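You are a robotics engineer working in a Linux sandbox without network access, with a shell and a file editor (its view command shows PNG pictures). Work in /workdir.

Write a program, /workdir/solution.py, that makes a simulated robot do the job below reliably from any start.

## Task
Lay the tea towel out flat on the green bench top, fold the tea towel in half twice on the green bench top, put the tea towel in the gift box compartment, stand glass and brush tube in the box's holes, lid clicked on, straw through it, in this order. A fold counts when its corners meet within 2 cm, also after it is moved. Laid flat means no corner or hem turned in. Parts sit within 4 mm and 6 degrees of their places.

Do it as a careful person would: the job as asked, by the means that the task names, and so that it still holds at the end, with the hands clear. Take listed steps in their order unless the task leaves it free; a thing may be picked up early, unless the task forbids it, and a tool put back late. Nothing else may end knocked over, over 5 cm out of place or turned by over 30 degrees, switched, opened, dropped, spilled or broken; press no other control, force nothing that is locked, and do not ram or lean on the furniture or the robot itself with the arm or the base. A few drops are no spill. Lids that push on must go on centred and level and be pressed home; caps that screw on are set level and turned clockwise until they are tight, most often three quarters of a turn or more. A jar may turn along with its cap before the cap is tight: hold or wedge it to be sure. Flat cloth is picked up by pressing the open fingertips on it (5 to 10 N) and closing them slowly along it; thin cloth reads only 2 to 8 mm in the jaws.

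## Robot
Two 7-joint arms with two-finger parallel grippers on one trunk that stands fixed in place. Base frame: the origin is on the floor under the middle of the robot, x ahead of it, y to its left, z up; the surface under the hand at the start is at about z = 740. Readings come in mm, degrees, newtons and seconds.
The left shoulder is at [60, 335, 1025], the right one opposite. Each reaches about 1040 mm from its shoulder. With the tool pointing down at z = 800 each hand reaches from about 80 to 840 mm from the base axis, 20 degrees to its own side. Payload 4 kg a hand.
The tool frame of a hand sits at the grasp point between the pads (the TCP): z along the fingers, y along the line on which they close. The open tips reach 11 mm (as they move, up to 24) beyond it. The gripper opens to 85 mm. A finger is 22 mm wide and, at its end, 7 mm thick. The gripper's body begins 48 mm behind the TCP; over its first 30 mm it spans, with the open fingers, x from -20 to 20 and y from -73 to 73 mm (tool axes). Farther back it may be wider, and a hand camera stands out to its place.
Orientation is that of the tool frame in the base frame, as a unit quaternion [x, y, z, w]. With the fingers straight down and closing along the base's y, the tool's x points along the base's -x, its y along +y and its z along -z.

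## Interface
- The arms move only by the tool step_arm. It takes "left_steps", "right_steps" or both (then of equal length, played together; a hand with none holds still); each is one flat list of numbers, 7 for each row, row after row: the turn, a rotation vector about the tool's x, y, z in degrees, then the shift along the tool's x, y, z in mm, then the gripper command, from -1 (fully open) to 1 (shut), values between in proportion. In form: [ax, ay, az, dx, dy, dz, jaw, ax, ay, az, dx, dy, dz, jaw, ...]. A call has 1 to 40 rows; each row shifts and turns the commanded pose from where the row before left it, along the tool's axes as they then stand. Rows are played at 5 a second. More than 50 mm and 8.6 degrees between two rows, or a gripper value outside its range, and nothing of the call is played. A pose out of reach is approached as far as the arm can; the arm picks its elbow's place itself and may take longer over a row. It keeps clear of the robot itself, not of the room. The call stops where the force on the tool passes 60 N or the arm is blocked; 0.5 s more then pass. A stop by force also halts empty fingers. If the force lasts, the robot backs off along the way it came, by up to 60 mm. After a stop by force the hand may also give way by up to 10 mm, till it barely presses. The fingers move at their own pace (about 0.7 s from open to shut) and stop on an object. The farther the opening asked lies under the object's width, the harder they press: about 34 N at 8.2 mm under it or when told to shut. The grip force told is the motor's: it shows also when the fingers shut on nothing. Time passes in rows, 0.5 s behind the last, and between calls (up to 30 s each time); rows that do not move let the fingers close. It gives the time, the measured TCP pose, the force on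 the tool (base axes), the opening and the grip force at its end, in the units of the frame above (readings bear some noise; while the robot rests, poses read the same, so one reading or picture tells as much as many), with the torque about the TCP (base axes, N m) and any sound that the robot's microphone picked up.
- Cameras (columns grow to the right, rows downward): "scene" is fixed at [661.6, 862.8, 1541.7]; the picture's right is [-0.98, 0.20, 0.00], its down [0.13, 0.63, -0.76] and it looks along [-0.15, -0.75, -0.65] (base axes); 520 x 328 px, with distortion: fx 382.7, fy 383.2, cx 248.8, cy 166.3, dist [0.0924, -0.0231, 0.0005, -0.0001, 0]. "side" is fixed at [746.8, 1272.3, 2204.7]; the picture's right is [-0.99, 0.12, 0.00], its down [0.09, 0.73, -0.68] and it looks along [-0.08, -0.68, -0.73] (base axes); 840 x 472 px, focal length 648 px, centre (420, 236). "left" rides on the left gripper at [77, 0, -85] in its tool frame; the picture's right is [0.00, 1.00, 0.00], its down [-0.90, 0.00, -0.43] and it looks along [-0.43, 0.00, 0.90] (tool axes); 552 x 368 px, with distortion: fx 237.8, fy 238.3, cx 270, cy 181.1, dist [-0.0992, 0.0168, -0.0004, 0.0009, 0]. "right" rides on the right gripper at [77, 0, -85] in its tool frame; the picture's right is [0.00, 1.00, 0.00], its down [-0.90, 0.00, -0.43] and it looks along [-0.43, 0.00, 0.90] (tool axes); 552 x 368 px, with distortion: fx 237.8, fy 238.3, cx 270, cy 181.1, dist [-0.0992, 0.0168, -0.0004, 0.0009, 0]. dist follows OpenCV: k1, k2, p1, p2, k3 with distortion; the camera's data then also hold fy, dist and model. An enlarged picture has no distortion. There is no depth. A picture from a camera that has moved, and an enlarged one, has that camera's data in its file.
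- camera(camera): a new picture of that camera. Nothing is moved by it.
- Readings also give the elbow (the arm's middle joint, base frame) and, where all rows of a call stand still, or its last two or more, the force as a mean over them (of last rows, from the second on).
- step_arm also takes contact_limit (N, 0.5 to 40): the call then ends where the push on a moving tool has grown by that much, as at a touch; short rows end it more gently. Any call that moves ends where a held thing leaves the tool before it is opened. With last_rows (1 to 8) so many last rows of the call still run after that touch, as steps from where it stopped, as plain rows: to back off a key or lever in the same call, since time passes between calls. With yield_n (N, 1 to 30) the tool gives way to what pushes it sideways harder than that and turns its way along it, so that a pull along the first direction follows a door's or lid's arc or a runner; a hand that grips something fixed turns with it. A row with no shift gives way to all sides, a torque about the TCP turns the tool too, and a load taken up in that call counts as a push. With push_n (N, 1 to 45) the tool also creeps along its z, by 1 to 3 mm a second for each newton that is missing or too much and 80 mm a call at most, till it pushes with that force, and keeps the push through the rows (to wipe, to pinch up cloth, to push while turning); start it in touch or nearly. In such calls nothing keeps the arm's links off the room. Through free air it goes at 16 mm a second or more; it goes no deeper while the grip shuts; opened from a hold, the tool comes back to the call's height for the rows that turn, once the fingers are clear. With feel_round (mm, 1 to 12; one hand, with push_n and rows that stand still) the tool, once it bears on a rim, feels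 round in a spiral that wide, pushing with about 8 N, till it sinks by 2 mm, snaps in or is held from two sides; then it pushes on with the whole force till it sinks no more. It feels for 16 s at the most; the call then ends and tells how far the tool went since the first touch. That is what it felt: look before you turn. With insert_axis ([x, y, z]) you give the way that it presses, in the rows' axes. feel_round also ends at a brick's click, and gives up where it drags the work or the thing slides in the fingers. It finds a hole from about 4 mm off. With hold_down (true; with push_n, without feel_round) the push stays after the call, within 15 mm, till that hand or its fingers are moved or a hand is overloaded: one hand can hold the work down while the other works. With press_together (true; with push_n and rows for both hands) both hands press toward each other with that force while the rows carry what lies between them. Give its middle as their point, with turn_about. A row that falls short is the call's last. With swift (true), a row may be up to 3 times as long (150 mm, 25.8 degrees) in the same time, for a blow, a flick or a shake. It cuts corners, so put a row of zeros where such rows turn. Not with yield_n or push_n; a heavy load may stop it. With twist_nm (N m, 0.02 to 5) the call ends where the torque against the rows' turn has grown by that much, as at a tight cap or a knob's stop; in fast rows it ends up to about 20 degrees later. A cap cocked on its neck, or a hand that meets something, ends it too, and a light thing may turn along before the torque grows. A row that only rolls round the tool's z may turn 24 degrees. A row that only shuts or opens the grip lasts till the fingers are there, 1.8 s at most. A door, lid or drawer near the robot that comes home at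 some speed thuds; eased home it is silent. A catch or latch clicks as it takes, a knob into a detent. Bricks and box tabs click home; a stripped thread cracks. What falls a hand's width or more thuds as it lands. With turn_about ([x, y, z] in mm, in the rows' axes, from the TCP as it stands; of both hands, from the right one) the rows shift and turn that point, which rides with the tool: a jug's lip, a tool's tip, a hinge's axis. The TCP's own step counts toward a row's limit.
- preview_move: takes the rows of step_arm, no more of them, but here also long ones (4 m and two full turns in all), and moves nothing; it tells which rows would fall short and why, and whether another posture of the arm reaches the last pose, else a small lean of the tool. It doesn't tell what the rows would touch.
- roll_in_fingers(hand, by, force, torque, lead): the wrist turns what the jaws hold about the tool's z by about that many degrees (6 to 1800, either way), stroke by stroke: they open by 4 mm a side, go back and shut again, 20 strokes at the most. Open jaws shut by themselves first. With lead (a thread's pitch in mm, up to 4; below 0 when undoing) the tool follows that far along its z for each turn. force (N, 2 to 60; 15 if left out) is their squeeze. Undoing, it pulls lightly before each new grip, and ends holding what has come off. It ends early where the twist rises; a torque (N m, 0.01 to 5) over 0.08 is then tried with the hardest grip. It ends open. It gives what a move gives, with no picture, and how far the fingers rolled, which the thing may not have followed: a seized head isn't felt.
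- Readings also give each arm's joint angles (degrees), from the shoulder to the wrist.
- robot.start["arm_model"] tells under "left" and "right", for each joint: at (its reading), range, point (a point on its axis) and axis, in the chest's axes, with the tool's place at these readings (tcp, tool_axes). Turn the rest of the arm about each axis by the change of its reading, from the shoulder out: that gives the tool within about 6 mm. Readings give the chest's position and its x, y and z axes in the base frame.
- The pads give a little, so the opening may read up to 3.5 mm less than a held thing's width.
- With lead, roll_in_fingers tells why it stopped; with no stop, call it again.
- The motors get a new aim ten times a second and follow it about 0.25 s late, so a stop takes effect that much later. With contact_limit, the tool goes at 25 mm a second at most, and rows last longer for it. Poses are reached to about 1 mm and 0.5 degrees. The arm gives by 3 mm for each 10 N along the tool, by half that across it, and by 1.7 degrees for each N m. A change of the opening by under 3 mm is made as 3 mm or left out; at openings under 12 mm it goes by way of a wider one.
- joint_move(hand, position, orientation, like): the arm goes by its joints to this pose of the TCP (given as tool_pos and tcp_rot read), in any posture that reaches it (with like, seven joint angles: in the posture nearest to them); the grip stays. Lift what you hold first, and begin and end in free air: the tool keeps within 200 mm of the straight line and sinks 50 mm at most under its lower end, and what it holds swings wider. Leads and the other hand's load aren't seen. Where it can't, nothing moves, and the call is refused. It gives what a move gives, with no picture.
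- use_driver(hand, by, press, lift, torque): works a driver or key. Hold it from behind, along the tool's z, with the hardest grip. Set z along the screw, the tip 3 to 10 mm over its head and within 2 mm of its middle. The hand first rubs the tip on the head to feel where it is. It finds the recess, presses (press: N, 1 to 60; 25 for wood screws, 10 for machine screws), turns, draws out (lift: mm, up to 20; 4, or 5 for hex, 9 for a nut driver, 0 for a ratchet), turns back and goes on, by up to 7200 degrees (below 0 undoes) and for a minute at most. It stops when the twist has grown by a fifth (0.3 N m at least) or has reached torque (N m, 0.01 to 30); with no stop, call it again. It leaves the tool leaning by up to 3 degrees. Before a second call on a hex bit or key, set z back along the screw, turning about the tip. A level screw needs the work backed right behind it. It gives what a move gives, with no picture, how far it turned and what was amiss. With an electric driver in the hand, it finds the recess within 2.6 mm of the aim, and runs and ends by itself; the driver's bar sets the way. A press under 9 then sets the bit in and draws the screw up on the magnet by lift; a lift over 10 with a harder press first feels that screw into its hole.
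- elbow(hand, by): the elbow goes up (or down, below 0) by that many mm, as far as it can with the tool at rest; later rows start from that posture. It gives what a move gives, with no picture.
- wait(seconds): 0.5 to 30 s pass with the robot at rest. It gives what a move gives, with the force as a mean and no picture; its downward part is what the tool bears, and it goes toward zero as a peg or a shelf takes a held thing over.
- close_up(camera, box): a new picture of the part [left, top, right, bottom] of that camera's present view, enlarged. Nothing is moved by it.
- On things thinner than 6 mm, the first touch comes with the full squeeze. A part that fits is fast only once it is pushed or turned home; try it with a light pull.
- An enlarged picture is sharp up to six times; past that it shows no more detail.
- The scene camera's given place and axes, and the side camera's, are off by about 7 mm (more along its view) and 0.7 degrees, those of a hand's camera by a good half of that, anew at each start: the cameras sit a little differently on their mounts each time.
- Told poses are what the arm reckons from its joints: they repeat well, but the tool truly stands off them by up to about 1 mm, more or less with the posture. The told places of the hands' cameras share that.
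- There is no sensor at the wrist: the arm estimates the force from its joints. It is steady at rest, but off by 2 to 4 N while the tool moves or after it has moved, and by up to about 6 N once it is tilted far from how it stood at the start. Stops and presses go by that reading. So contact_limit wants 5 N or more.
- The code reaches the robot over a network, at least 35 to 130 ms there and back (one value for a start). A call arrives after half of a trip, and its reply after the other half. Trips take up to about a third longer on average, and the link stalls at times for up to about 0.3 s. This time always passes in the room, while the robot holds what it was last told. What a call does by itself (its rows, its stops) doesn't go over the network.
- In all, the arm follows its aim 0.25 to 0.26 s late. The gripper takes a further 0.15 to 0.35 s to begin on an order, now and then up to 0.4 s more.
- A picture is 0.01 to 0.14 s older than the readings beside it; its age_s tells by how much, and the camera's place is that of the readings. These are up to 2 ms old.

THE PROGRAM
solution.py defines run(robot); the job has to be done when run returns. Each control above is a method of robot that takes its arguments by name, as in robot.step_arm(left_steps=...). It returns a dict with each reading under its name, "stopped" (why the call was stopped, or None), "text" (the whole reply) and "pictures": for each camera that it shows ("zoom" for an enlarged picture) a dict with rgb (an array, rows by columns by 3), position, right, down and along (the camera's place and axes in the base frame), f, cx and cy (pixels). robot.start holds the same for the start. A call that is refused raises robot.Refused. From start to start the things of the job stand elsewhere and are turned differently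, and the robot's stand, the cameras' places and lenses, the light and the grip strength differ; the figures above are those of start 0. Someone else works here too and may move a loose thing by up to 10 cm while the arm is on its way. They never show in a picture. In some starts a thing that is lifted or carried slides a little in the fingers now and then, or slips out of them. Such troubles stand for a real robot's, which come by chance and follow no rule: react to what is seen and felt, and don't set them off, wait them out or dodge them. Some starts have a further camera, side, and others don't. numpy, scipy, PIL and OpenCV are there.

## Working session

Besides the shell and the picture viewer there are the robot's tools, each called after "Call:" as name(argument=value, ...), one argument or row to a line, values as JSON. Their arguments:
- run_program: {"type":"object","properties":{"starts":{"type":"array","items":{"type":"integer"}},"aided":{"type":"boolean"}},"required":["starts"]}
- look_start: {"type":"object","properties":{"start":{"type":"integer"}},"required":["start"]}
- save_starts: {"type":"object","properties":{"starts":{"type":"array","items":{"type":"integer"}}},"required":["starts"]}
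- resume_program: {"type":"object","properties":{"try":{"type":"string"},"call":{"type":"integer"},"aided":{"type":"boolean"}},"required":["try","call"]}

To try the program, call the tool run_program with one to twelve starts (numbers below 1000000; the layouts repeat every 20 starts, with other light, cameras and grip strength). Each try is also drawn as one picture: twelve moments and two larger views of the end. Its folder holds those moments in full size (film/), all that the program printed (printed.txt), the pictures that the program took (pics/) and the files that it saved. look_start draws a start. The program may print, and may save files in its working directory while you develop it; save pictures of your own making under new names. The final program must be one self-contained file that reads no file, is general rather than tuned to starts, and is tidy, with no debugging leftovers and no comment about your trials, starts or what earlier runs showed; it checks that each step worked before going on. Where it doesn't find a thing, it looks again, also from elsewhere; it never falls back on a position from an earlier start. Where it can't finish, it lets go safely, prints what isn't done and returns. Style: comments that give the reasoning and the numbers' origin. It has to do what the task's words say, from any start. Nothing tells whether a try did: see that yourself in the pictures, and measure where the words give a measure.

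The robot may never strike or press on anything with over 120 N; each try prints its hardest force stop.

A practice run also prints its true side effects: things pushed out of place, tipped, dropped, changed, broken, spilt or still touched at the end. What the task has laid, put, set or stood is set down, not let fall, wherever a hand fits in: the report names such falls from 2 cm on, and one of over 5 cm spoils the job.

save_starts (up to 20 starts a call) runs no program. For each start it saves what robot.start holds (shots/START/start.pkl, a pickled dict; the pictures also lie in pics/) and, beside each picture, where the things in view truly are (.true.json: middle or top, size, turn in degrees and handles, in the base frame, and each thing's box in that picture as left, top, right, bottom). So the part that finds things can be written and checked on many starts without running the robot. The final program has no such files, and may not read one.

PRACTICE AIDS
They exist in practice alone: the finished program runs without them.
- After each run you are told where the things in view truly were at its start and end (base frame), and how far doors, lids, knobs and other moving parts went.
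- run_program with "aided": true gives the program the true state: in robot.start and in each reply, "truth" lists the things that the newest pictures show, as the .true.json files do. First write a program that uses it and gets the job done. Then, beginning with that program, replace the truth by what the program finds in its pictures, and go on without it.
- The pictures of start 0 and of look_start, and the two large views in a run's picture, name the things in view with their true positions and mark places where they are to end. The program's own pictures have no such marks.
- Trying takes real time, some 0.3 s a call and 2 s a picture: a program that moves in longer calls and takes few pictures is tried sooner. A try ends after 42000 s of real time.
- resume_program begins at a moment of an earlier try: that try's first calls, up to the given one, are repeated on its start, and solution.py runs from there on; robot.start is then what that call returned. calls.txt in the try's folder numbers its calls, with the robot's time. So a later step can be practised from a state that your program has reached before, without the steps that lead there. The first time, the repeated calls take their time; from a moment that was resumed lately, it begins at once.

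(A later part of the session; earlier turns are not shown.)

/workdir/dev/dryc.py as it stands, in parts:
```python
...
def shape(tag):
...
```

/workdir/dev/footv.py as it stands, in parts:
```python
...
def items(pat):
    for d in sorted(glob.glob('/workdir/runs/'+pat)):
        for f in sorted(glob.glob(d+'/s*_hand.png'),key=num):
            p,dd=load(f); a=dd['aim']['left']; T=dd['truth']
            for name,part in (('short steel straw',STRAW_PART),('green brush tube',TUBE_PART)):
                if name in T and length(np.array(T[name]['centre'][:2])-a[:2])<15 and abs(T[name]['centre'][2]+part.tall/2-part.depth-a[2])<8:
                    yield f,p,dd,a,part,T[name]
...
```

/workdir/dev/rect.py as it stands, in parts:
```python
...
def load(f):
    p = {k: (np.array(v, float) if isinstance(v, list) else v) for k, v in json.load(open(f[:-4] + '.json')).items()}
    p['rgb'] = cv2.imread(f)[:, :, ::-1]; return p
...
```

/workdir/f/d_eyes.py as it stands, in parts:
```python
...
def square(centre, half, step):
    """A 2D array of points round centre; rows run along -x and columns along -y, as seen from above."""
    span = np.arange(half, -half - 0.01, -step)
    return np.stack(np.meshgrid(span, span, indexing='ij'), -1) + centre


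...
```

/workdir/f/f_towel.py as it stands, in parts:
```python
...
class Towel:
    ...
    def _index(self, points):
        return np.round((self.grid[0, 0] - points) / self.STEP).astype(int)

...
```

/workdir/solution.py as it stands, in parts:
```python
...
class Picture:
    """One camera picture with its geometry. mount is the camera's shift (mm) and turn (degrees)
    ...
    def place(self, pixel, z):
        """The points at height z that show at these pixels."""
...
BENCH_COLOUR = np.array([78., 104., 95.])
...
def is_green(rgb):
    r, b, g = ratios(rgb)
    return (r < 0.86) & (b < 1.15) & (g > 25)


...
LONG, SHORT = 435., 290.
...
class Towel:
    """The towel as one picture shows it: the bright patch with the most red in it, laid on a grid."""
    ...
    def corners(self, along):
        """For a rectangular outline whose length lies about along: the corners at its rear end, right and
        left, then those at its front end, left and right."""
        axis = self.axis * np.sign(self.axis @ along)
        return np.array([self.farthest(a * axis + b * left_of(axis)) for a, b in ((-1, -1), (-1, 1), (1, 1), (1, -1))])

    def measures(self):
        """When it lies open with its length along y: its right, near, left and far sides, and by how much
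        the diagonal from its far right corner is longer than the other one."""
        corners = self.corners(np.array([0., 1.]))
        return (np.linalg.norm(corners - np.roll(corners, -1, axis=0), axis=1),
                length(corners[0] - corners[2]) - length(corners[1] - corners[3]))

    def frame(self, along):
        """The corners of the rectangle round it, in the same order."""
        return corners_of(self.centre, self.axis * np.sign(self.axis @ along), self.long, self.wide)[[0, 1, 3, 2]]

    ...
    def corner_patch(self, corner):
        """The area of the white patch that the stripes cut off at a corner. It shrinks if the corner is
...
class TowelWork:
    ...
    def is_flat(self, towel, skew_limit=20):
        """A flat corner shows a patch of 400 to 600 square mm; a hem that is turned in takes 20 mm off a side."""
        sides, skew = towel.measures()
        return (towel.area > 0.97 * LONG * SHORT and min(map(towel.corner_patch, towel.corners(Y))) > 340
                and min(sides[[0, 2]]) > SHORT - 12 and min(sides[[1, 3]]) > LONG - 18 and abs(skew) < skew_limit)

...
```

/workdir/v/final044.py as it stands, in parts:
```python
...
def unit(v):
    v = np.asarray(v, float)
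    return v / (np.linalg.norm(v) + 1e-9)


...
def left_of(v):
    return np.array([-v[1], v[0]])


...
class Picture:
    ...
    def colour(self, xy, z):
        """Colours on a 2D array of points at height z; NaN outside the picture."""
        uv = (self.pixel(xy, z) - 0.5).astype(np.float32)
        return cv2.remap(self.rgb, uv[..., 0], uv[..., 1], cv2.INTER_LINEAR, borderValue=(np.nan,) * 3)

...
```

View /tmp/m816.png

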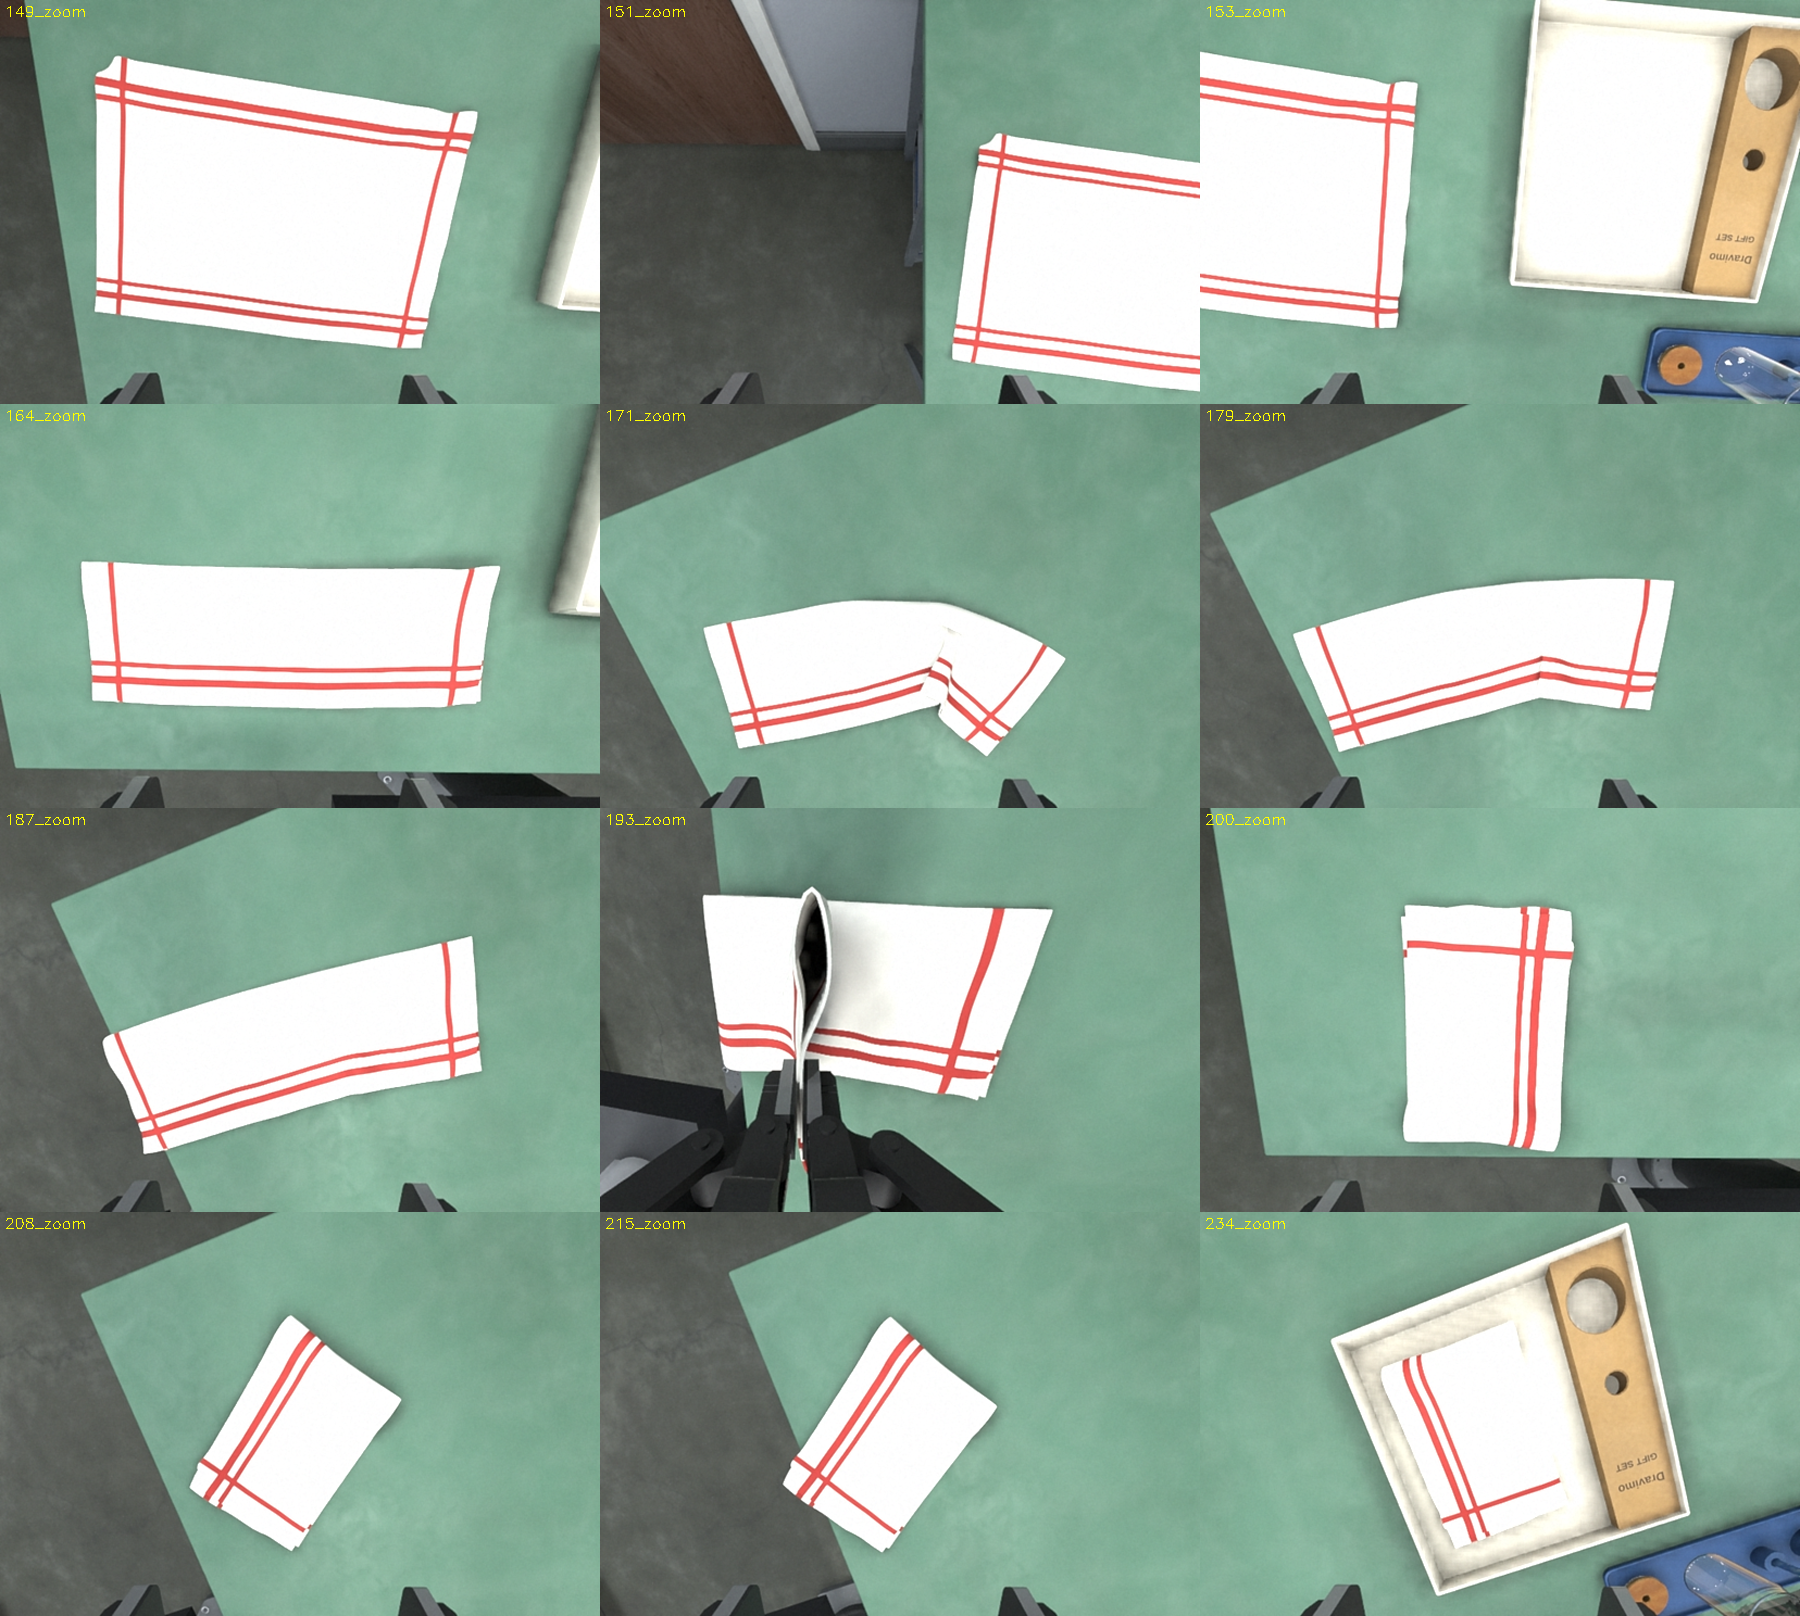

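View /tmp/m809.png

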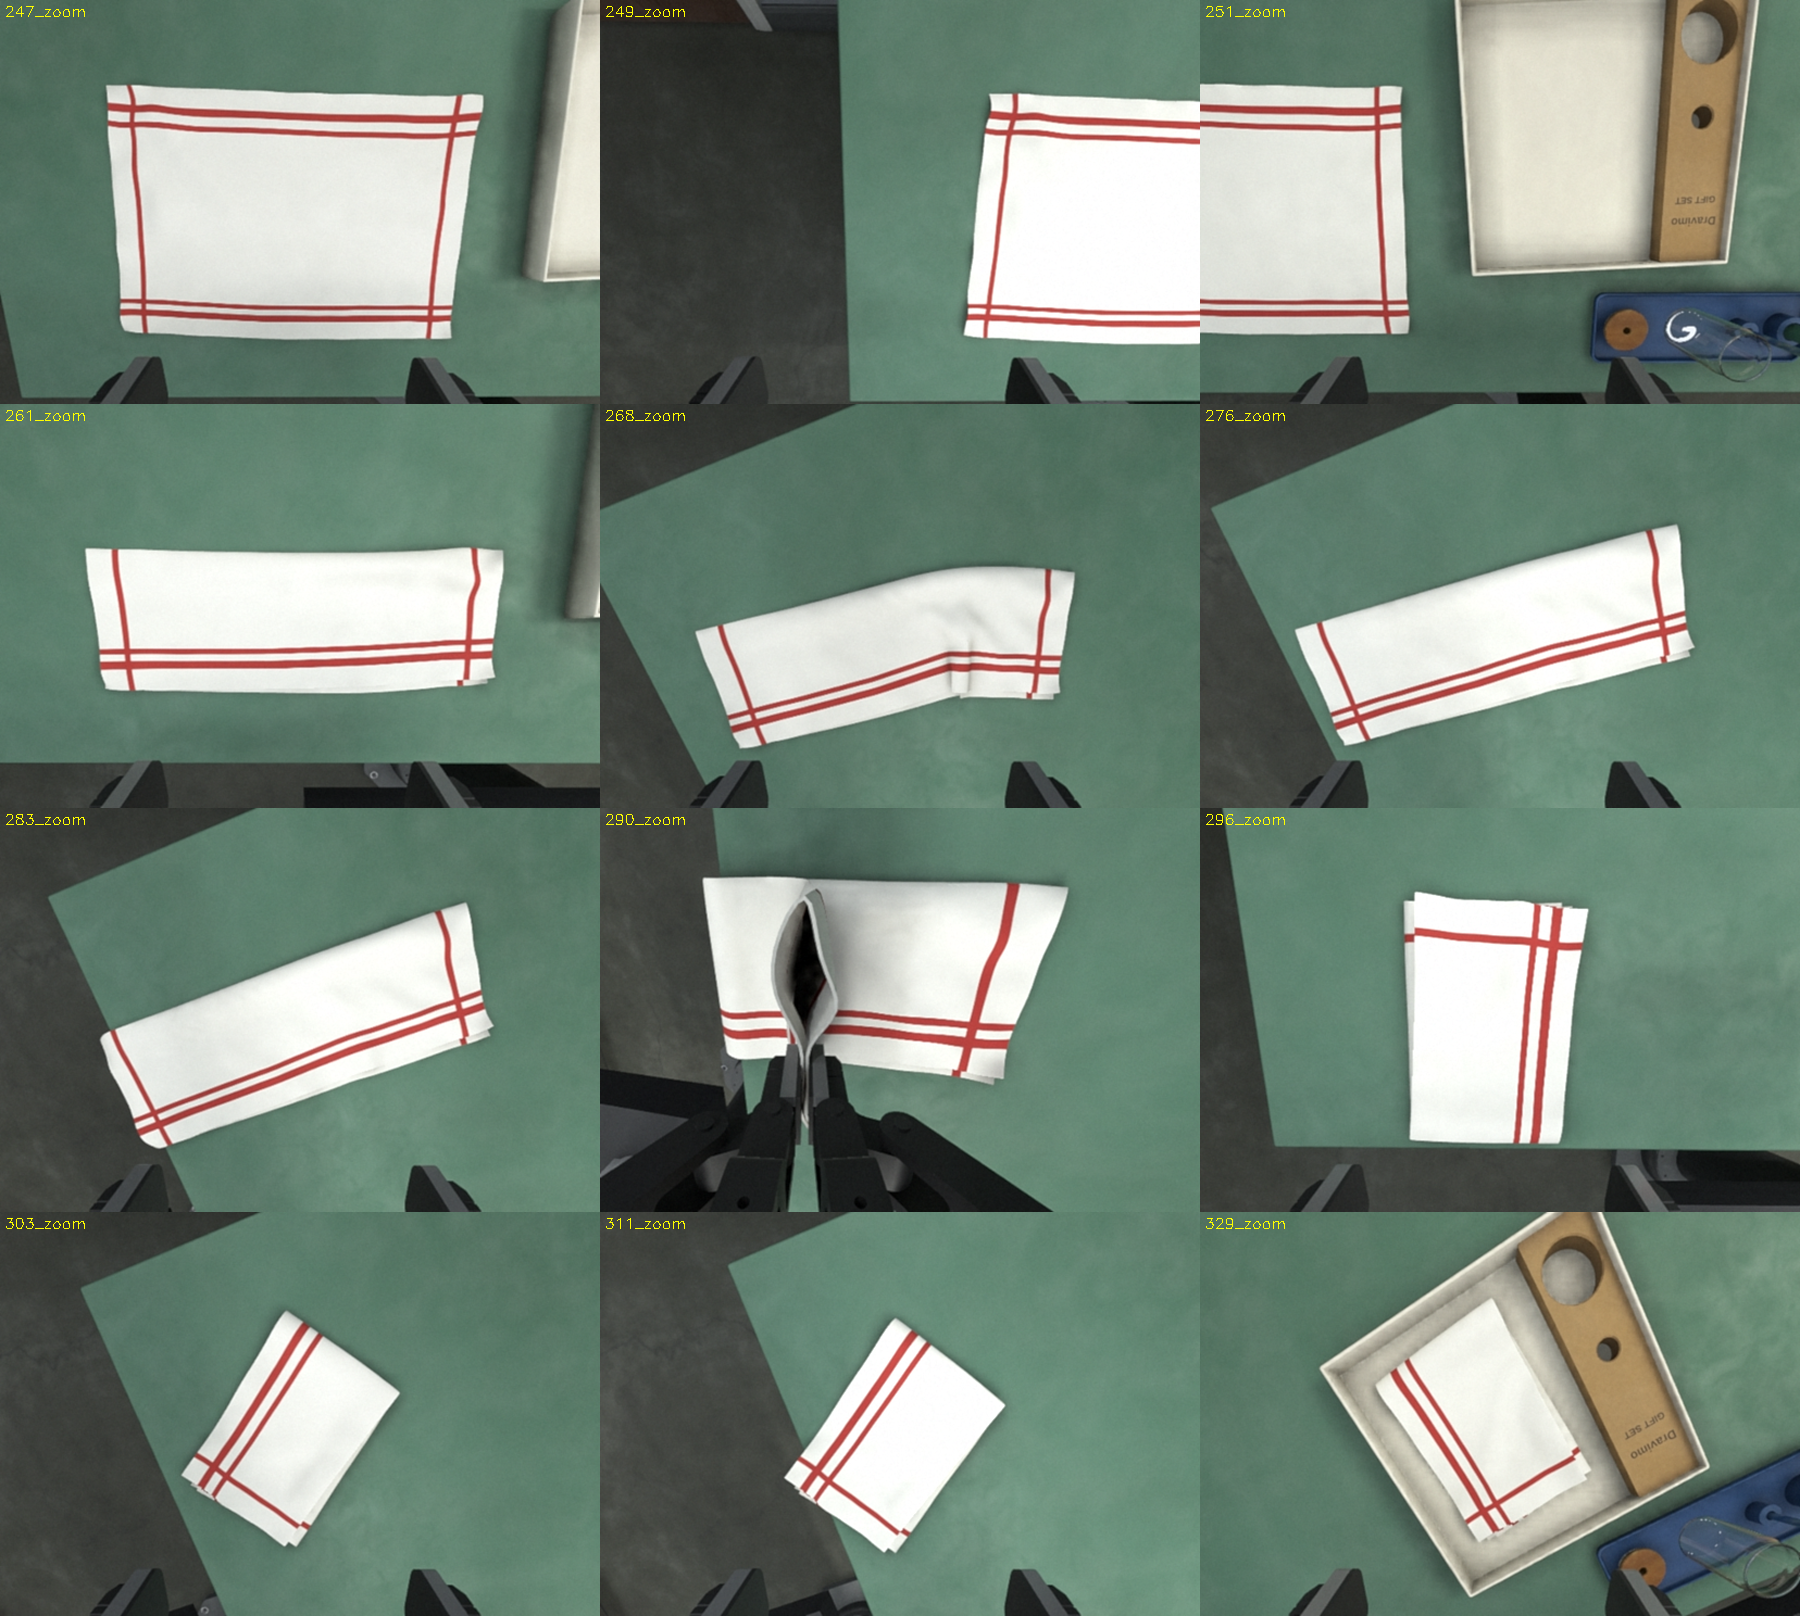

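```bash
cd /workdir && cat runs/044_start816/pics/149_zoom.json; cat > dev/lj.py <<'E'
import json,sys,glob,importlib.util
import numpy as np, cv2
exec(open(globals().get('SRC','/workdir/solution.py')).read())
np.set_printoptions(suppress=True,precision=1,linewidth=200)
def loadj(f,mount=np.zeros(6)):
    d=json.load(open(f[:-4]+'.json')); d['rgb']=cv2.imread(f)[...,::-1]
    gain=np.ones(3)
    for _ in range(2):
        rgb=d['rgb'][::3,::3].astype(float); b=rgb[is_green(rgb*gain)&(rgb[...,1]>45)]
        if len(b)>rgb[...,0].size/10: gain=BENCH_COLOUR/np.median(b,axis=0)
    return Picture(d,mount,gain)
def centre_of(p): return p.place(np.array([p.data['rgb'].shape[1]/2,p.data['rgb'].shape[0]/2]),743.)
E
python3 - <<'E'
exec(open('/workdir/dev/lj.py').read())
import os
for run in sorted(glob.glob('/workdir/runs/044_start*')):
    fs=sorted(glob.glob(run+'/pics/*_zoom.png'))
    prev=[]
    for f in fs[8:]:
        p=loadj(f)
        if p.data['rgb'].shape[0]==p.data['rgb'].shape[1]: continue
        t=Towel(p,centre_of(p),225)
        if t.seen and t.whole and t.area>0.93*LONG*SHORT:
            s,k=t.measures()
            print(run[-3:],os.path.basename(f)[:3],round(t.area/LONG/SHORT,3),s,round(k,1),[round(t.corner_patch(c)) for c in t.corners(Y)],'frame gap',np.array([np.min(np.linalg.norm(t.outline-c,axis=1)) for c in t.frame(Y)]), TowelWork.is_flat(None,t))
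E
```

```text
{"position": [505.3, 572.3, 1171.1], "right": [-0.0021, -1.0, -0.0001], "down": [-0.9712, 0.002, 0.2384], "along": [-0.2384, 0.0005, -0.9712], "f": 306.7, "cx": 269.0, "cy": 286.2, "age_s": 0.029}801 104 0.979 [274.6 435.1 294.7 423.2] 22.5 [317, 529, 549, 351] frame gap [ 1.5 22.6  5.2 13. ] False
801 109 1.02 [294.6 430.6 294.3 435.1] 17.6 [502, 542, 551, 434] frame gap [ 1.5 12.7  3.7  9.5] True
803 097 1.014 [293.1 430.7 296.4 426.3] 16.4 [428, 542, 488, 446] frame gap [ 2.3  8.   1.5 11.1] True
803 102 1.013 [291.9 430.9 294.9 431.1] 13.6 [439, 544, 500, 454] frame gap [3.  9.9 1.7 7.5] True
804 065 0.987 [287.  432.3 290.2 422.9] -26.2 [315, 506, 544, 344] frame gap [18.4  2.5 11.6  0.5] False
804 071 1.01 [294.7 433.9 291.7 434.3] -15.1 [486, 484, 506, 443] frame gap [ 6.6  1.8 10.5  0.4] True
806 160 0.962 [279.  430.5 291.5 418.7] 9.1 [484, 479, 452, 479] frame gap [ 6.3 13.4  3.   7.5] False
806 288 0.945 [274.7 431.9 291.  415.9] 24.2 [306, 495, 479, 486] frame gap [ 1.4 19.8  3.8 15.9] False
806 292 0.989 [291.  426.2 291.  424.7] 14.0 [500, 482, 459, 486] frame gap [2.6 9.2 0.4 8. ] True
806 404 0.943 [288.9 428.4 236.1 419.3] 44.4 [464, 551, 531, 0] frame gap [ 2.6 10.8 11.5 51.3] False
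806 408 0.963 [290.1 420.9 238.1 432.7] 46.9 [495, 533, 518, 0] frame gap [ 1.8 18.2  4.6 48.6] False
806 412 0.98 [289.6 429.2 237.  430.5] 40.5 [500, 544, 533, 0] frame gap [ 2.6 10.3  4.7 46.3] False
806 489 0.941 [273.5 426.1 282.8 406.8] 31.2 [83, 554, 482, 331] frame gap [ 5.7 20.3  7.1 25.2] False
806 493 0.975 [288.9 418.6 291.3 427.6] 19.5 [466, 538, 500, 470] frame gap [ 2.2 17.7  3.3  9.8] True
806 497 0.992 [291.7 426.5 293.1 426.6] 7.6 [439, 540, 504, 500] frame gap [ 4.1 10.   4.   5.6] True
806 645 0.955 [275.2 431.8 257.5 427.8] 10.4 [236, 558, 504, 104] frame gap [14.5  7.8  8.2 26.6] False
806 649 0.963 [287.6 429.9 269.  420.8] 10.4 [360, 567, 493, 230] frame gap [ 9.   6.4  7.6 20.3] False
806 653 0.956 [282.8 430.6 267.6 421.1] 7.4 [340, 560, 511, 227] frame gap [ 9.6  8.8 11.  16.1] False
806 681 0.963 [285.4 426.1 283.6 417.2] -4.8 [439, 461, 398, 522] frame gap [ 8.4 12.7 13.3  5.6] False
806 685 0.979 [288.2 424.8 286.8 424.9] -0.5 [484, 443, 376, 533] frame gap [ 2.9  8.7 11.1  5.7] True
808 066 1.025 [290.9 438.4 296.  432.6] 29.7 [418, 538, 585, 423] frame gap [ 0.5 17.8  5.3 16.8] False
808 072 1.047 [296.9 435.4 297.9 441.4] 21.2 [520, 531, 585, 441] frame gap [ 2.1 17.2  2.   8.1] False
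809 065 0.937 [259.7 432.8 251.2 429.3] 32.9 [450, 551, 542, 0] frame gap [ 9.  26.7  5.7 40.1] False
809 071 0.992 [285.4 431.6 260.5 452.1] 10.9 [511, 558, 551, 209] frame gap [ 6.3 13.3 12.1 22.5] False
809 077 0.998 [285.6 429.4 279.4 435.7] 14.7 [497, 565, 551, 268] frame gap [ 6.4 13.2  6.6 13.7] False
809 156 0.942 [295.3 437.4 221.5 436.7] 13.6 [454, 578, 270, 0] frame gap [ 4.9  4.1 22.2 52.5] False
809 161 0.937 [293.4 438.3 221.5 435.1] 13.4 [488, 587, 281, 0] frame gap [ 4.5  4.9 23.2 51.4] False
809 166 0.944 [296.6 438.6 221.3 438.1] 13.3 [484, 592, 277, 0] frame gap [ 4.4  3.  21.7 54.7] False
809 197 1.006 [283.6 426.8 286.4 425.1] -22.0 [446, 454, 369, 356] frame gap [18.2  6.8 16.1  7.3] False
809 202 1.027 [279.  427.9 294.2 441.8] -23.1 [351, 454, 378, 540] frame gap [18.5  3.9 14.7  2.4] False
809 206 1.026 [277.  430.7 293.7 441.1] -23.7 [376, 475, 378, 567] frame gap [18.7  4.8 14.5  1.9] False
809 211 1.027 [278.7 428.6 293.  440.2] -22.5 [371, 439, 376, 549] frame gap [18.4  5.2 15.1  2.2] False
809 242 1.016 [289.6 438.2 285.4 429.1] 5.1 [443, 569, 578, 371] frame gap [ 3.4  6.8 10.  12.5] True
809 247 1.015 [289.6 438.2 288.4 429.2] 3.3 [457, 569, 544, 428] frame gap [ 3.5  6.8  9.5 11.2] True
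810 086 1.006 [285.2 434.6 297.  427.9] 16.1 [364, 454, 495, 533] frame gap [ 1.4 12.4  1.1  8.6] True
810 214 0.956 [291.8 438.5 255.4 426. ] 19.5 [432, 560, 506, 16] frame gap [ 1.9  3.6 13.7 29.4] False
810 219 0.964 [291.  440.4 253.3 431.5] 22.8 [416, 531, 482, 7] frame gap [ 1.7  5.4 11.5 30.3] False
810 224 0.952 [290.6 440.7 255.4 428.3] 21.4 [425, 538, 488, 0] frame gap [ 2.   3.8 11.6 30.2] False
810 255 0.94 [293.7 435.  251.  426. ] -20.7 [554, 459, 466, 288] frame gap [ 3.8  2.  41.4  4.2] False
810 259 1.016 [295.5 432.7 293.4 440.5] -5.7 [612, 466, 479, 439] frame gap [0.9 3.1 8.6 0.5] True
810 294 0.939 [280.9 423.  278.  423.1] -46.9 [308, 504, 292, 236] frame gap [22.2 12.9 33.   0. ] False
810 298 1.017 [293.2 433.  276.9 434.5] -18.3 [452, 515, 238, 461] frame gap [ 8.6  5.4 20.1  2.8] False
810 303 1.019 [292.3 433.9 277.7 437. ] -16.6 [466, 531, 317, 464] frame gap [ 6.2  4.9 19.3  3. ] False
810 369 0.993 [282.2 430.9 292.5 424.6] 3.4 [380, 490, 470, 430] frame gap [ 5.2 16.9  7.3  3.6] True
810 373 1.009 [288.  428.  295.7 435.2] 5.7 [472, 511, 450, 500] frame gap [ 2.5 12.4  4.3  0.6] True
814 082 0.94 [250.9 432.4 278.3 439.6] -23.3 [72, 560, 482, 475] frame gap [33.3  9.9 14.   3.8] False
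814 087 0.983 [271.8 430.4 285.2 429.5] -22.8 [243, 587, 295, 470] frame gap [20.3  4.9 11.4  3. ] False
814 125 0.937 [289.6 421.8 235.6 433.5] 31.4 [477, 482, 367, 0] frame gap [ 1.3 11.9 15.1 50.1] False
814 130 0.931 [288.5 422.8 230.2 432. ] 32.8 [578, 495, 308, 0] frame gap [ 1.8 11.3 15.9 52.5] False
814 172 1.006 [277.5 435.8 291.7 439.8] -6.8 [184, 558, 585, 394] frame gap [12.9  6.5  5.3  0.9] False
814 176 1.01 [275.7 434.8 292.2 433.9] -13.6 [250, 565, 614, 418] frame gap [19.2  3.8  6.2  1.9] False
814 207 0.995 [289.5 429.1 289.6 423.1] -3.5 [497, 504, 376, 520] frame gap [4.4 7.5 9.7 5.4] True
814 211 1.001 [286.6 426.2 292.5 432.4] -8.5 [531, 493, 346, 574] frame gap [ 4.8  4.6 11.2  3. ] True
815 063 0.948 [241.6 429.4 294.  424.7] 5.0 [410, 540, 518, 457] frame gap [21.4 32.9  4.2  4.5] False
815 069 0.975 [267.8 426.  292.2 429.1] 14.2 [466, 533, 513, 457] frame gap [ 7.4 25.8  4.1  4.5] False
815 074 1.001 [279.2 427.1 294.2 427.8] 6.4 [446, 554, 556, 464] frame gap [ 7.5 15.8  4.5  4.3] True
816 097 0.936 [295.7 393.  296.4 403.5] -22.3 [544, 590, 0, 0] frame gap [ 6.9  4.4 18.1  0. ] False
816 102 0.938 [295.5 390.1 291.2 405. ] -15.3 [533, 621, 0, 0] frame gap [ 4.1  3.  23.4  6.9] False
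816 107 0.939 [294.4 389.2 300.  404.6] -20.4 [540, 632, 0, 0] frame gap [ 9.1  5.3 22.2  2.4] False
816 139 0.967 [274.8 436.5 279.3 417.1] 28.4 [250, 488, 562, 324] frame gap [ 4.4 23.4  4.6 23. ] False
816 144 1.026 [287.5 437.2 280.  436.5] 19.7 [524, 502, 578, 344] frame gap [ 2.6 12.   1.3 19.4] True
816 149 1.027 [289.1 438.  280.7 434. ] 17.1 [515, 486, 565, 351] frame gap [ 3.3 10.5  1.4 19.3] True
817 066 0.937 [273.  422.5 286.5 420.3] 20.3 [180, 522, 502, 421] frame gap [ 0.1 20.3  4.6  9.8] False
817 072 0.972 [289.6 418.6 285.  426.2] 16.4 [425, 511, 488, 396] frame gap [ 0.2 13.7  5.3  7.5] True
819 082 0.933 [255.4 424.9 291.2 426.3] 23.1 [122, 504, 522, 454] frame gap [ 0.8 37.9  3.4  3.8] False
819 087 0.994 [285.3 424.5 291.2 427.6] 11.5 [448, 504, 508, 446] frame gap [ 2.3 12.7  3.3  4.7] True
```

```bash
cd /workdir && cat > /tmp/c1.py <<'E'
exec(open('/workdir/dev/lj.py').read())
import os
L={801:109,803:102,804:71,806:685,808:None,809:247,810:373,814:211,815:74,816:149,817:None,819:None}
ims=[]
for run in sorted(glob.glob('/workdir/runs/044_start*')):
    fs=sorted(glob.glob(run+'/pics/*_zoom.png')); last=None
    for f in fs[8:]:
        p=loadj(f)
        if p.data['rgb'].shape[0]==p.data['rgb'].shape[1]: continue
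        t=Towel(p,centre_of(p),225)
        if t.seen and t.whole and t.area>0.93*LONG*SHORT and abs(centre_of(p)-t.centre).max()<120: last=(f,p,t)
    f,p,t=last
    row=[]
    for c in t.corners(Y):
        im=np.nan_to_num(p.colour(square(c+unit(t.centre-c)*22,45,0.5),743.)).clip(0,255).astype(np.uint8)[...,::-1].copy()
        cv2.putText(im,'%s %s %d'%(run[-3:],os.path.basename(f)[:3],t.corner_patch(c)),(3,14),0,0.45,(255,0,0),1)
        row.append(im)
    ims.append(np.hstack(row))
cv2.imwrite('/tmp/c1.png',np.hstack([np.vstack(ims[:6]),np.vstack(ims[6:])]))
E
python3 /tmp/c1.py
```

```text
(no output)
```

View /tmp/c1.png

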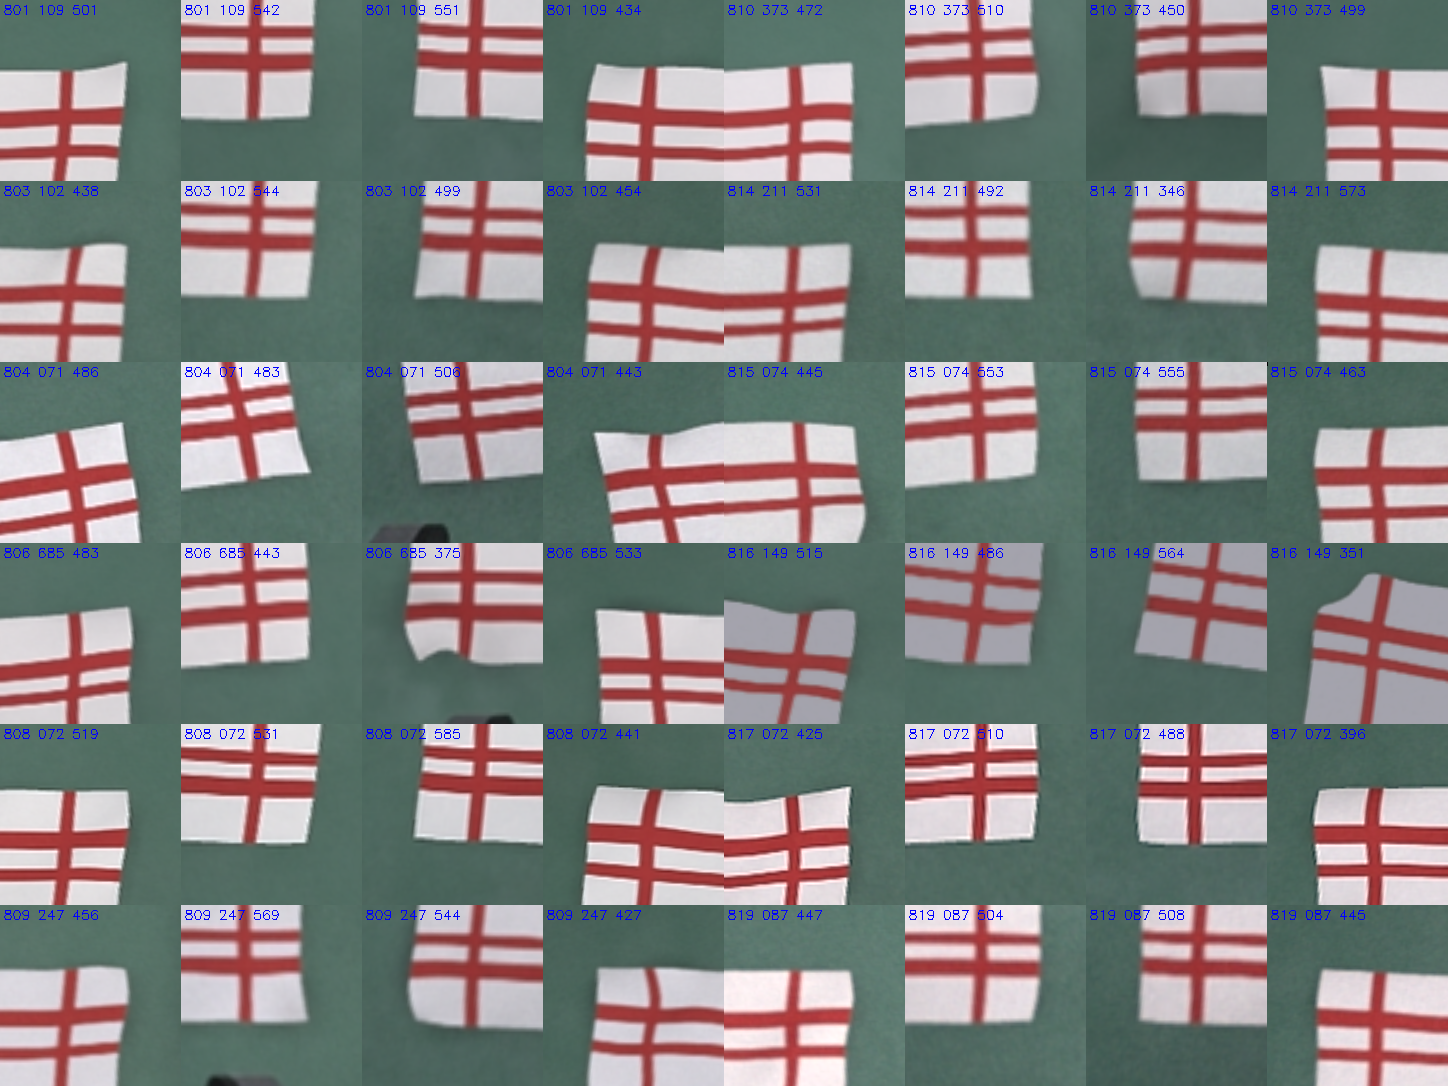

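```bash
cd /workdir && ls runs | sed 's/_start.*//' | uniq -c | tail -14; ls runs/043_start703 | head -50; python3 - <<'E'
import pickle,glob
f=sorted(glob.glob('/workdir/runs/043_start703/s*.pkl'))[14]
d=pickle.load(open(f,'rb')); print(f,d.keys(), {k:(v if k!='data' else 0) for k,v in d.items()})
E
grep -n "DBG" f/g_steps.py | cut -c1-260 | tail -32
```

```text
      1 031
      1 032
      1 033
      1 034
      1 035
      1 036
      1 037
     12 038
     12 039
      6 040
      4 041
      6 042
     12 043
     12 044
calls.txt
film
film.png
log.txt
pics
printed.txt
s01_survey.pkl
s01_survey.png
s02_insert.pkl
s02_insert.png
s03_survey.pkl
s03_survey.png
s04_calib.pkl
s04_calib.png
s05_calib.pkl
s05_calib.png
s06_calib.pkl
s06_calib.png
s07_calib.pkl
s07_calib.png
s08_calib.pkl
s08_calib.png
s09_calib.pkl
s09_calib.png
s10_edge.pkl
s10_edge.png
s11_state.pkl
s11_state.png
s12_tail.pkl
s12_tail.png
s13_diag.pkl
s13_diag.png
s14_state.pkl
s14_state.png
s15_state.pkl
s15_state.png
s16_curl.pkl
s16_curl.png
s17_curl.pkl
s17_curl.png
s18_fold1.pkl
s18_fold1.png
s19_end.pkl
s19_end.png
s20_end.pkl
s20_end.png
s21_end.pkl
s21_end.png
s22_far.pkl
s22_far.png
/workdir/runs/043_start703/s15_state.pkl dict_keys(['data', 'mount', 'gain', 'truth', 'hand', 'aim', 't']) {'data': 0, 'mount': array([ 1.07106341, -0.64466886,  1.06761175,  0.42899   ,  0.10118235,
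        0.        ]), 'gain': array([0.96296296, 1.00970874, 1.14457831]), 'truth': {'tea towel': {'name': 'tea towel', 'centre': [464.0, 539.0, 741.0], 'corners': [[317.0, 329.0, 741.0], [608.0, 316.0, 748.0], [618.0, 749.0, 741.0], [323.0, 762.0, 741.0]], 'top_z': 748.0, 'own_corners': [[323.0, 762.0, 741.0], [618.0, 749.0, 741.0], [608.0, 316.0, 748.0], [317.0, 329.0, 741.0]], 'lies_open': 1.0}, 'green bench top': {'name': 'green bench top', 'top': [630.0, 230.0, 740.0], 'size': [1250.0, 800.0], 'yaw': 90.0}, 'gift box compartment': {'name': 'gift box compartment', 'top': [601.0, 103.0, 744.0], 'size': [218.0, 280.0], 'yaw': 103.0}, 'gift box': {'name': 'gift box', 'centre': [609.0, 68.0, 760.0], 'size': [300.0, 290.0, 40.0], 'yaw': 103.0, 'tilt': 0, 'foot_top_z': [740.0, 780.0]}, 'gift glass': {'name': 'gift glass', 'centre': [291.0, -44.0, 801.0], 'size': [56.0, 56.0, 112.0], 'yaw': 90.0, 'tilt': 0, 'foot_top_z': [745.0, 857.0]}, 'short steel straw': {'name': 'short steel straw', 'centre': [291.0, -114.0, 822.0], 'size': [8.0, 8.0, 155.0], 'yaw': 90.0, 'tilt': 0, 'foot_top_z': [745.0, 900.0]}, 'green brush tube': {'name': 'green brush tube', 'centre': [291.0, -170.0, 801.0], 'size': [21.0, 21.0, 112.0], 'yaw': 90.0, 'tilt': 0, 'foot_top_z': [745.0, 857.0]}, 'dark gift lid': {'name': 'dark gift lid', 'centre': [291.0, 38.0, 753.0], 'size': [55.0, 55.0, 17.0], 'yaw': 90.0, 'tilt': 0, 'foot_top_z': [745.0, 762.0]}, 'narrow parts tray': {'name': 'narrow parts tray', 'centre': [291.0, -62.0, 754.0], 'size': [280.0, 95.0, 29.0], 'yaw': -90.0, 'tilt': 0, 'foot_top_z': [740.0, 769.0]}}, 'hand': 'left', 'aim': {'left': array([ 3.92762416e+02,  5.22414185e+02,  1.07084825e+03,  1.80000000e+02,
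        1.20000000e+01, -1.46957616e-15,  8.50000000e+01]), 'right': array([ 375.        ,   21.19976399, 1030.        , -135.        ,
          0.        ,    0.        ,   85.        ])}, 't': 119.7}
53:        if t: log('     true', c.astype(int).tolist(), 'open', str(t['lies_open']), 'top', t['top_z'], 'sides', [int(length(c[i] - c[(i + 1) % 4])) for i in range(4)], 'diag', int(length(c[0] - c[2])), int(length(c[1] - c[3])))  #DBG
108:        log('LONG', round(length(tail - held)), tail)  #DBG
140:            log('THIRD', corner, round(length(tip - corner)), towel.true is not None and (towel.true[:, :2] - corner)[np.argmin(np.linalg.norm(towel.true[:, :2] - corner, axis=1))])  #DBG
145:        log('SLANT', round(float(towel.stripes_slant(angle)), 2))  #DBG
180:            log('STROKE', pull, far, room.tolist())  #DBG
202:            log('CURL', end, round(heights[-1], 1), 'true', towel.true is not None and towel.true[np.argmin(np.linalg.norm(towel.true[:, :2] - corner, axis=1)), 2] - 740, np.array(slopes))  #DBG
213:            true = [int(towel.true[np.argmin(np.linalg.norm(towel.true[:, :2] - q, axis=1)), 2] - 740) for q in corners] if towel.true is not None else []  #DBG
214:            log('STATE', round(float(share), 2), 'patches', [int(towel.corner_patch(q)) for q in corners], 'sides', towel.measures()[0].astype(int).tolist(), 'skew', round(towel.measures()[1]), 'z', true, 'at', (towel.centre - self.middle).round().tolist()
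235:            log('START', 'RF RN'.split()[int(tip_was_left == same_diagonal)] if known else 'tongue', lies_open)  #DBG
264:        k = strip.corners(Y); log('FOLD1', round(strip.long), round(strip.wide), [round(length(k[i] - k[i - 1])) for i in range(4)], 'patches', [int(strip.corner_patch(q)) for q in k[1:3]], strip.true is not None and sorted(np.round(a - b).tolist() for i, 
287:            log('  end', corners.round().tolist(), 'along', heading(along))  #DBG
306:        CFG['tag'] = 'far'  #DBG
314:        log('  far', corner, end, 'goal', goal, np.array(self.eyes.fresh.get('tea towel', {}).get('own_corners', 0)).astype(int).tolist())  #DBG
320:        CFG['tag'] = 'f2over'; self.eyes.close(arms.tip('left')[:2], 750, 130); log('     over', tilt, arms.tip('left'), np.array(self.eyes.fresh.get('tea towel', {}).get('own_corners', 0)).astype(int).tolist(), [int(q) for q in arms.state['left_joint angl
325:        self.report('FOLD2 %d %d patch %d side %d' % (stack.long, stack.wide, patch, side), stack.true)  #DBG
326:        CFG['tag'] = 'f2corner'; self.eyes.close(stack.farthest(X + side * Y), 748, 70)  #DBG
327:        log('  beyond', outermost - corner)  #DBG
333:    def peek(self, tag):  #DBG
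334:        CFG['tag'] = tag; self.eyes.close(self.arms.tip('left')[:2], self.arms.tip('left')[2], 110); t = self.eyes.fresh.get('tea towel')  #DBG
335:        self.report(tag.upper() + ' w %.1f' % self.arms.opening('left'), t and np.array(t['own_corners']))  #DBG
337:    def report(self, tag, c):  #DBG
338:        log(tag, c is not None and ['max', round(max(length(a - b) for a in c for b in c)), 'xy', round(max(length((a - b)[:2]) for a in c for b in c)), (c - [*c[:, :2].mean(0), 740]).round().astype(int).tolist()])  #DBG
352:            self.report('STACK %s %d %d %d' % (corner.round(), heading(along), stack.long, stack.wide), stack.true)  #DBG
373:        self.peek('clamped')  #DBG
381:        log('  carry', 'way', heading(way), 'side', side, 'yaw', yaw, 'end', end)  #DBG
385:        self.peek('hang')  #DBG
388:        self.peek('laid'); log('  laid', [int(q) for q in arms.state['left_joint angles']], arms.force('left'))  #DBG
391:        c = np.array(self.eyes.fresh['tea towel']['own_corners']) if 'tea towel' in self.eyes.fresh else None; self.report('BOX', c)  #DBG
392:        if c is not None: log('     in frame', [np.round(turned(k[:2] - c[:, :2].mean(0), -heading(way))).astype(int).tolist() for k in c], 'corner', np.round(turned(c[:, :2].mean(0) - middle, -along)), 'centre', np.round(turned(self.eyes.fresh['tea towel'
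393:        CFG['tag'] = 'boxcorner'; self.eyes.close(end - 20 * way, 752, 70)  #DBG
401:        CFG['tag'] = 'box'  #DBG
447:            log('FAILED', error, [l.strip().split(', in ')[1] for l in traceback.format_exc().split('\n') if ', in ' in l][1:])  #DBG
```

```bash
cd /workdir && cat > /tmp/c2.py <<'E'
exec(open('/workdir/dev/lj.py').read())
import os,pickle
def load(f):
    d=pickle.load(open(f[:-4]+'.pkl','rb')); d['data']['rgb']=cv2.imread(f[:-4]+'.png')[...,::-1]
    return Picture(d['data'],d['mount'],d['gain']),d
def patch_pts(t,corner):
    n,labels,stats,middles=cv2.connectedComponentsWithStats(t.white.astype(np.uint8),connectivity=4)
    areas=stats[:,4]*t.STEP**2
    near=np.linalg.norm(middles[:,::-1]-t._index(corner),axis=1)*t.STEP<22
    a=np.where(near&(areas<900),areas,0)
    return t.grid[labels==a.argmax()] if a.max() else None
out=[]
for f in sorted(glob.glob('/workdir/runs/0[34][0-9]_start*/s*_state.png')):
    if f.split('/')[3][:3]<'036': continue
    p,d=load(f); tr=(d['truth'] or {}).get('tea towel')
    if not tr or tr['lies_open']<0.9: continue
    t=Towel(p,centre_of(p),225)
    if not(t.seen and t.whole and t.area>0.96*LONG*SHORT): continue
    T=np.array(tr['own_corners']); s,k=t.measures()
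    if min(s[[0,2]])<SHORT-16 or min(s[[1,3]])<LONG-22: continue
    ax=t.axis*np.sign(t.axis[1])
    for i,(c,(a,b)) in enumerate(zip(t.corners(Y),((-1,-1),(-1,1),(1,1),(1,-1)))):
        o=unit(a*ax+b*left_of(ax)); P=patch_pts(t,c)
        if P is None or len(P)*2.25<250: continue
        tc=T[np.argmin(np.linalg.norm(T[:,:2]-c,axis=1))]
        depth=np.ptp(P@o); across=np.ptp(P@left_of(o))
        cl=t.grid[t.cloth]; dd=(c-cl)@o; blunt=(dd<10).sum()*2.25
        im=np.nan_to_num(p.colour(square(c-o*18,36,0.6),743.)).clip(0,255).astype(np.uint8)[...,::-1].copy()
        out.append(dict(f=f,i=i,area=len(P)*2.25,depth=depth,across=across,blunt=blunt,back=(c-tc[:2])@o,z=tc[2]-741,im=im))
pickle.dump(out,open('/tmp/corners.pkl','wb')); print(len(out))
E
time python3 /tmp/c2.py; cat > /tmp/c3.py <<'E'
import pickle,numpy as np,cv2
o=pickle.load(open('/tmp/corners.pkl','rb'))
o.sort(key=lambda r:r['depth']/r['across'])
ims=[]
for r in o[:72]:
    im=cv2.resize(r['im'],(150,150))
    for j,s in enumerate(['%s %s'%(r['f'].split('/')[3].replace('_start','/'),r['f'].split('/')[4][1:3]),'a%d r%.2f b%d'%(r['area'],r['depth']/r['across'],r['blunt']),'back%d z%d'%(r['back'],r['z'])]):
        cv2.putText(im,s,(2,12+j*14),0,0.45,(255,0,0) if j<2 else (0,140,255),1)
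    ims.append(im)
cv2.imwrite('/tmp/c1.png',np.vstack([np.hstack(ims[k:k+12]) for k in range(0,72,12)]))
r=np.array([x['depth']/x['across'] for x in o]); print(np.percentile(r,[1,5,10,25,50,75,95]))
E
python3 /tmp/c3.py
```

```text
629
[0.56917309 0.77261489 0.81881915 0.87034171 0.96426822 1.04136254
 1.15931781]
real	0m21.625s
user	0m21.189s
sys	0m2.305s
```

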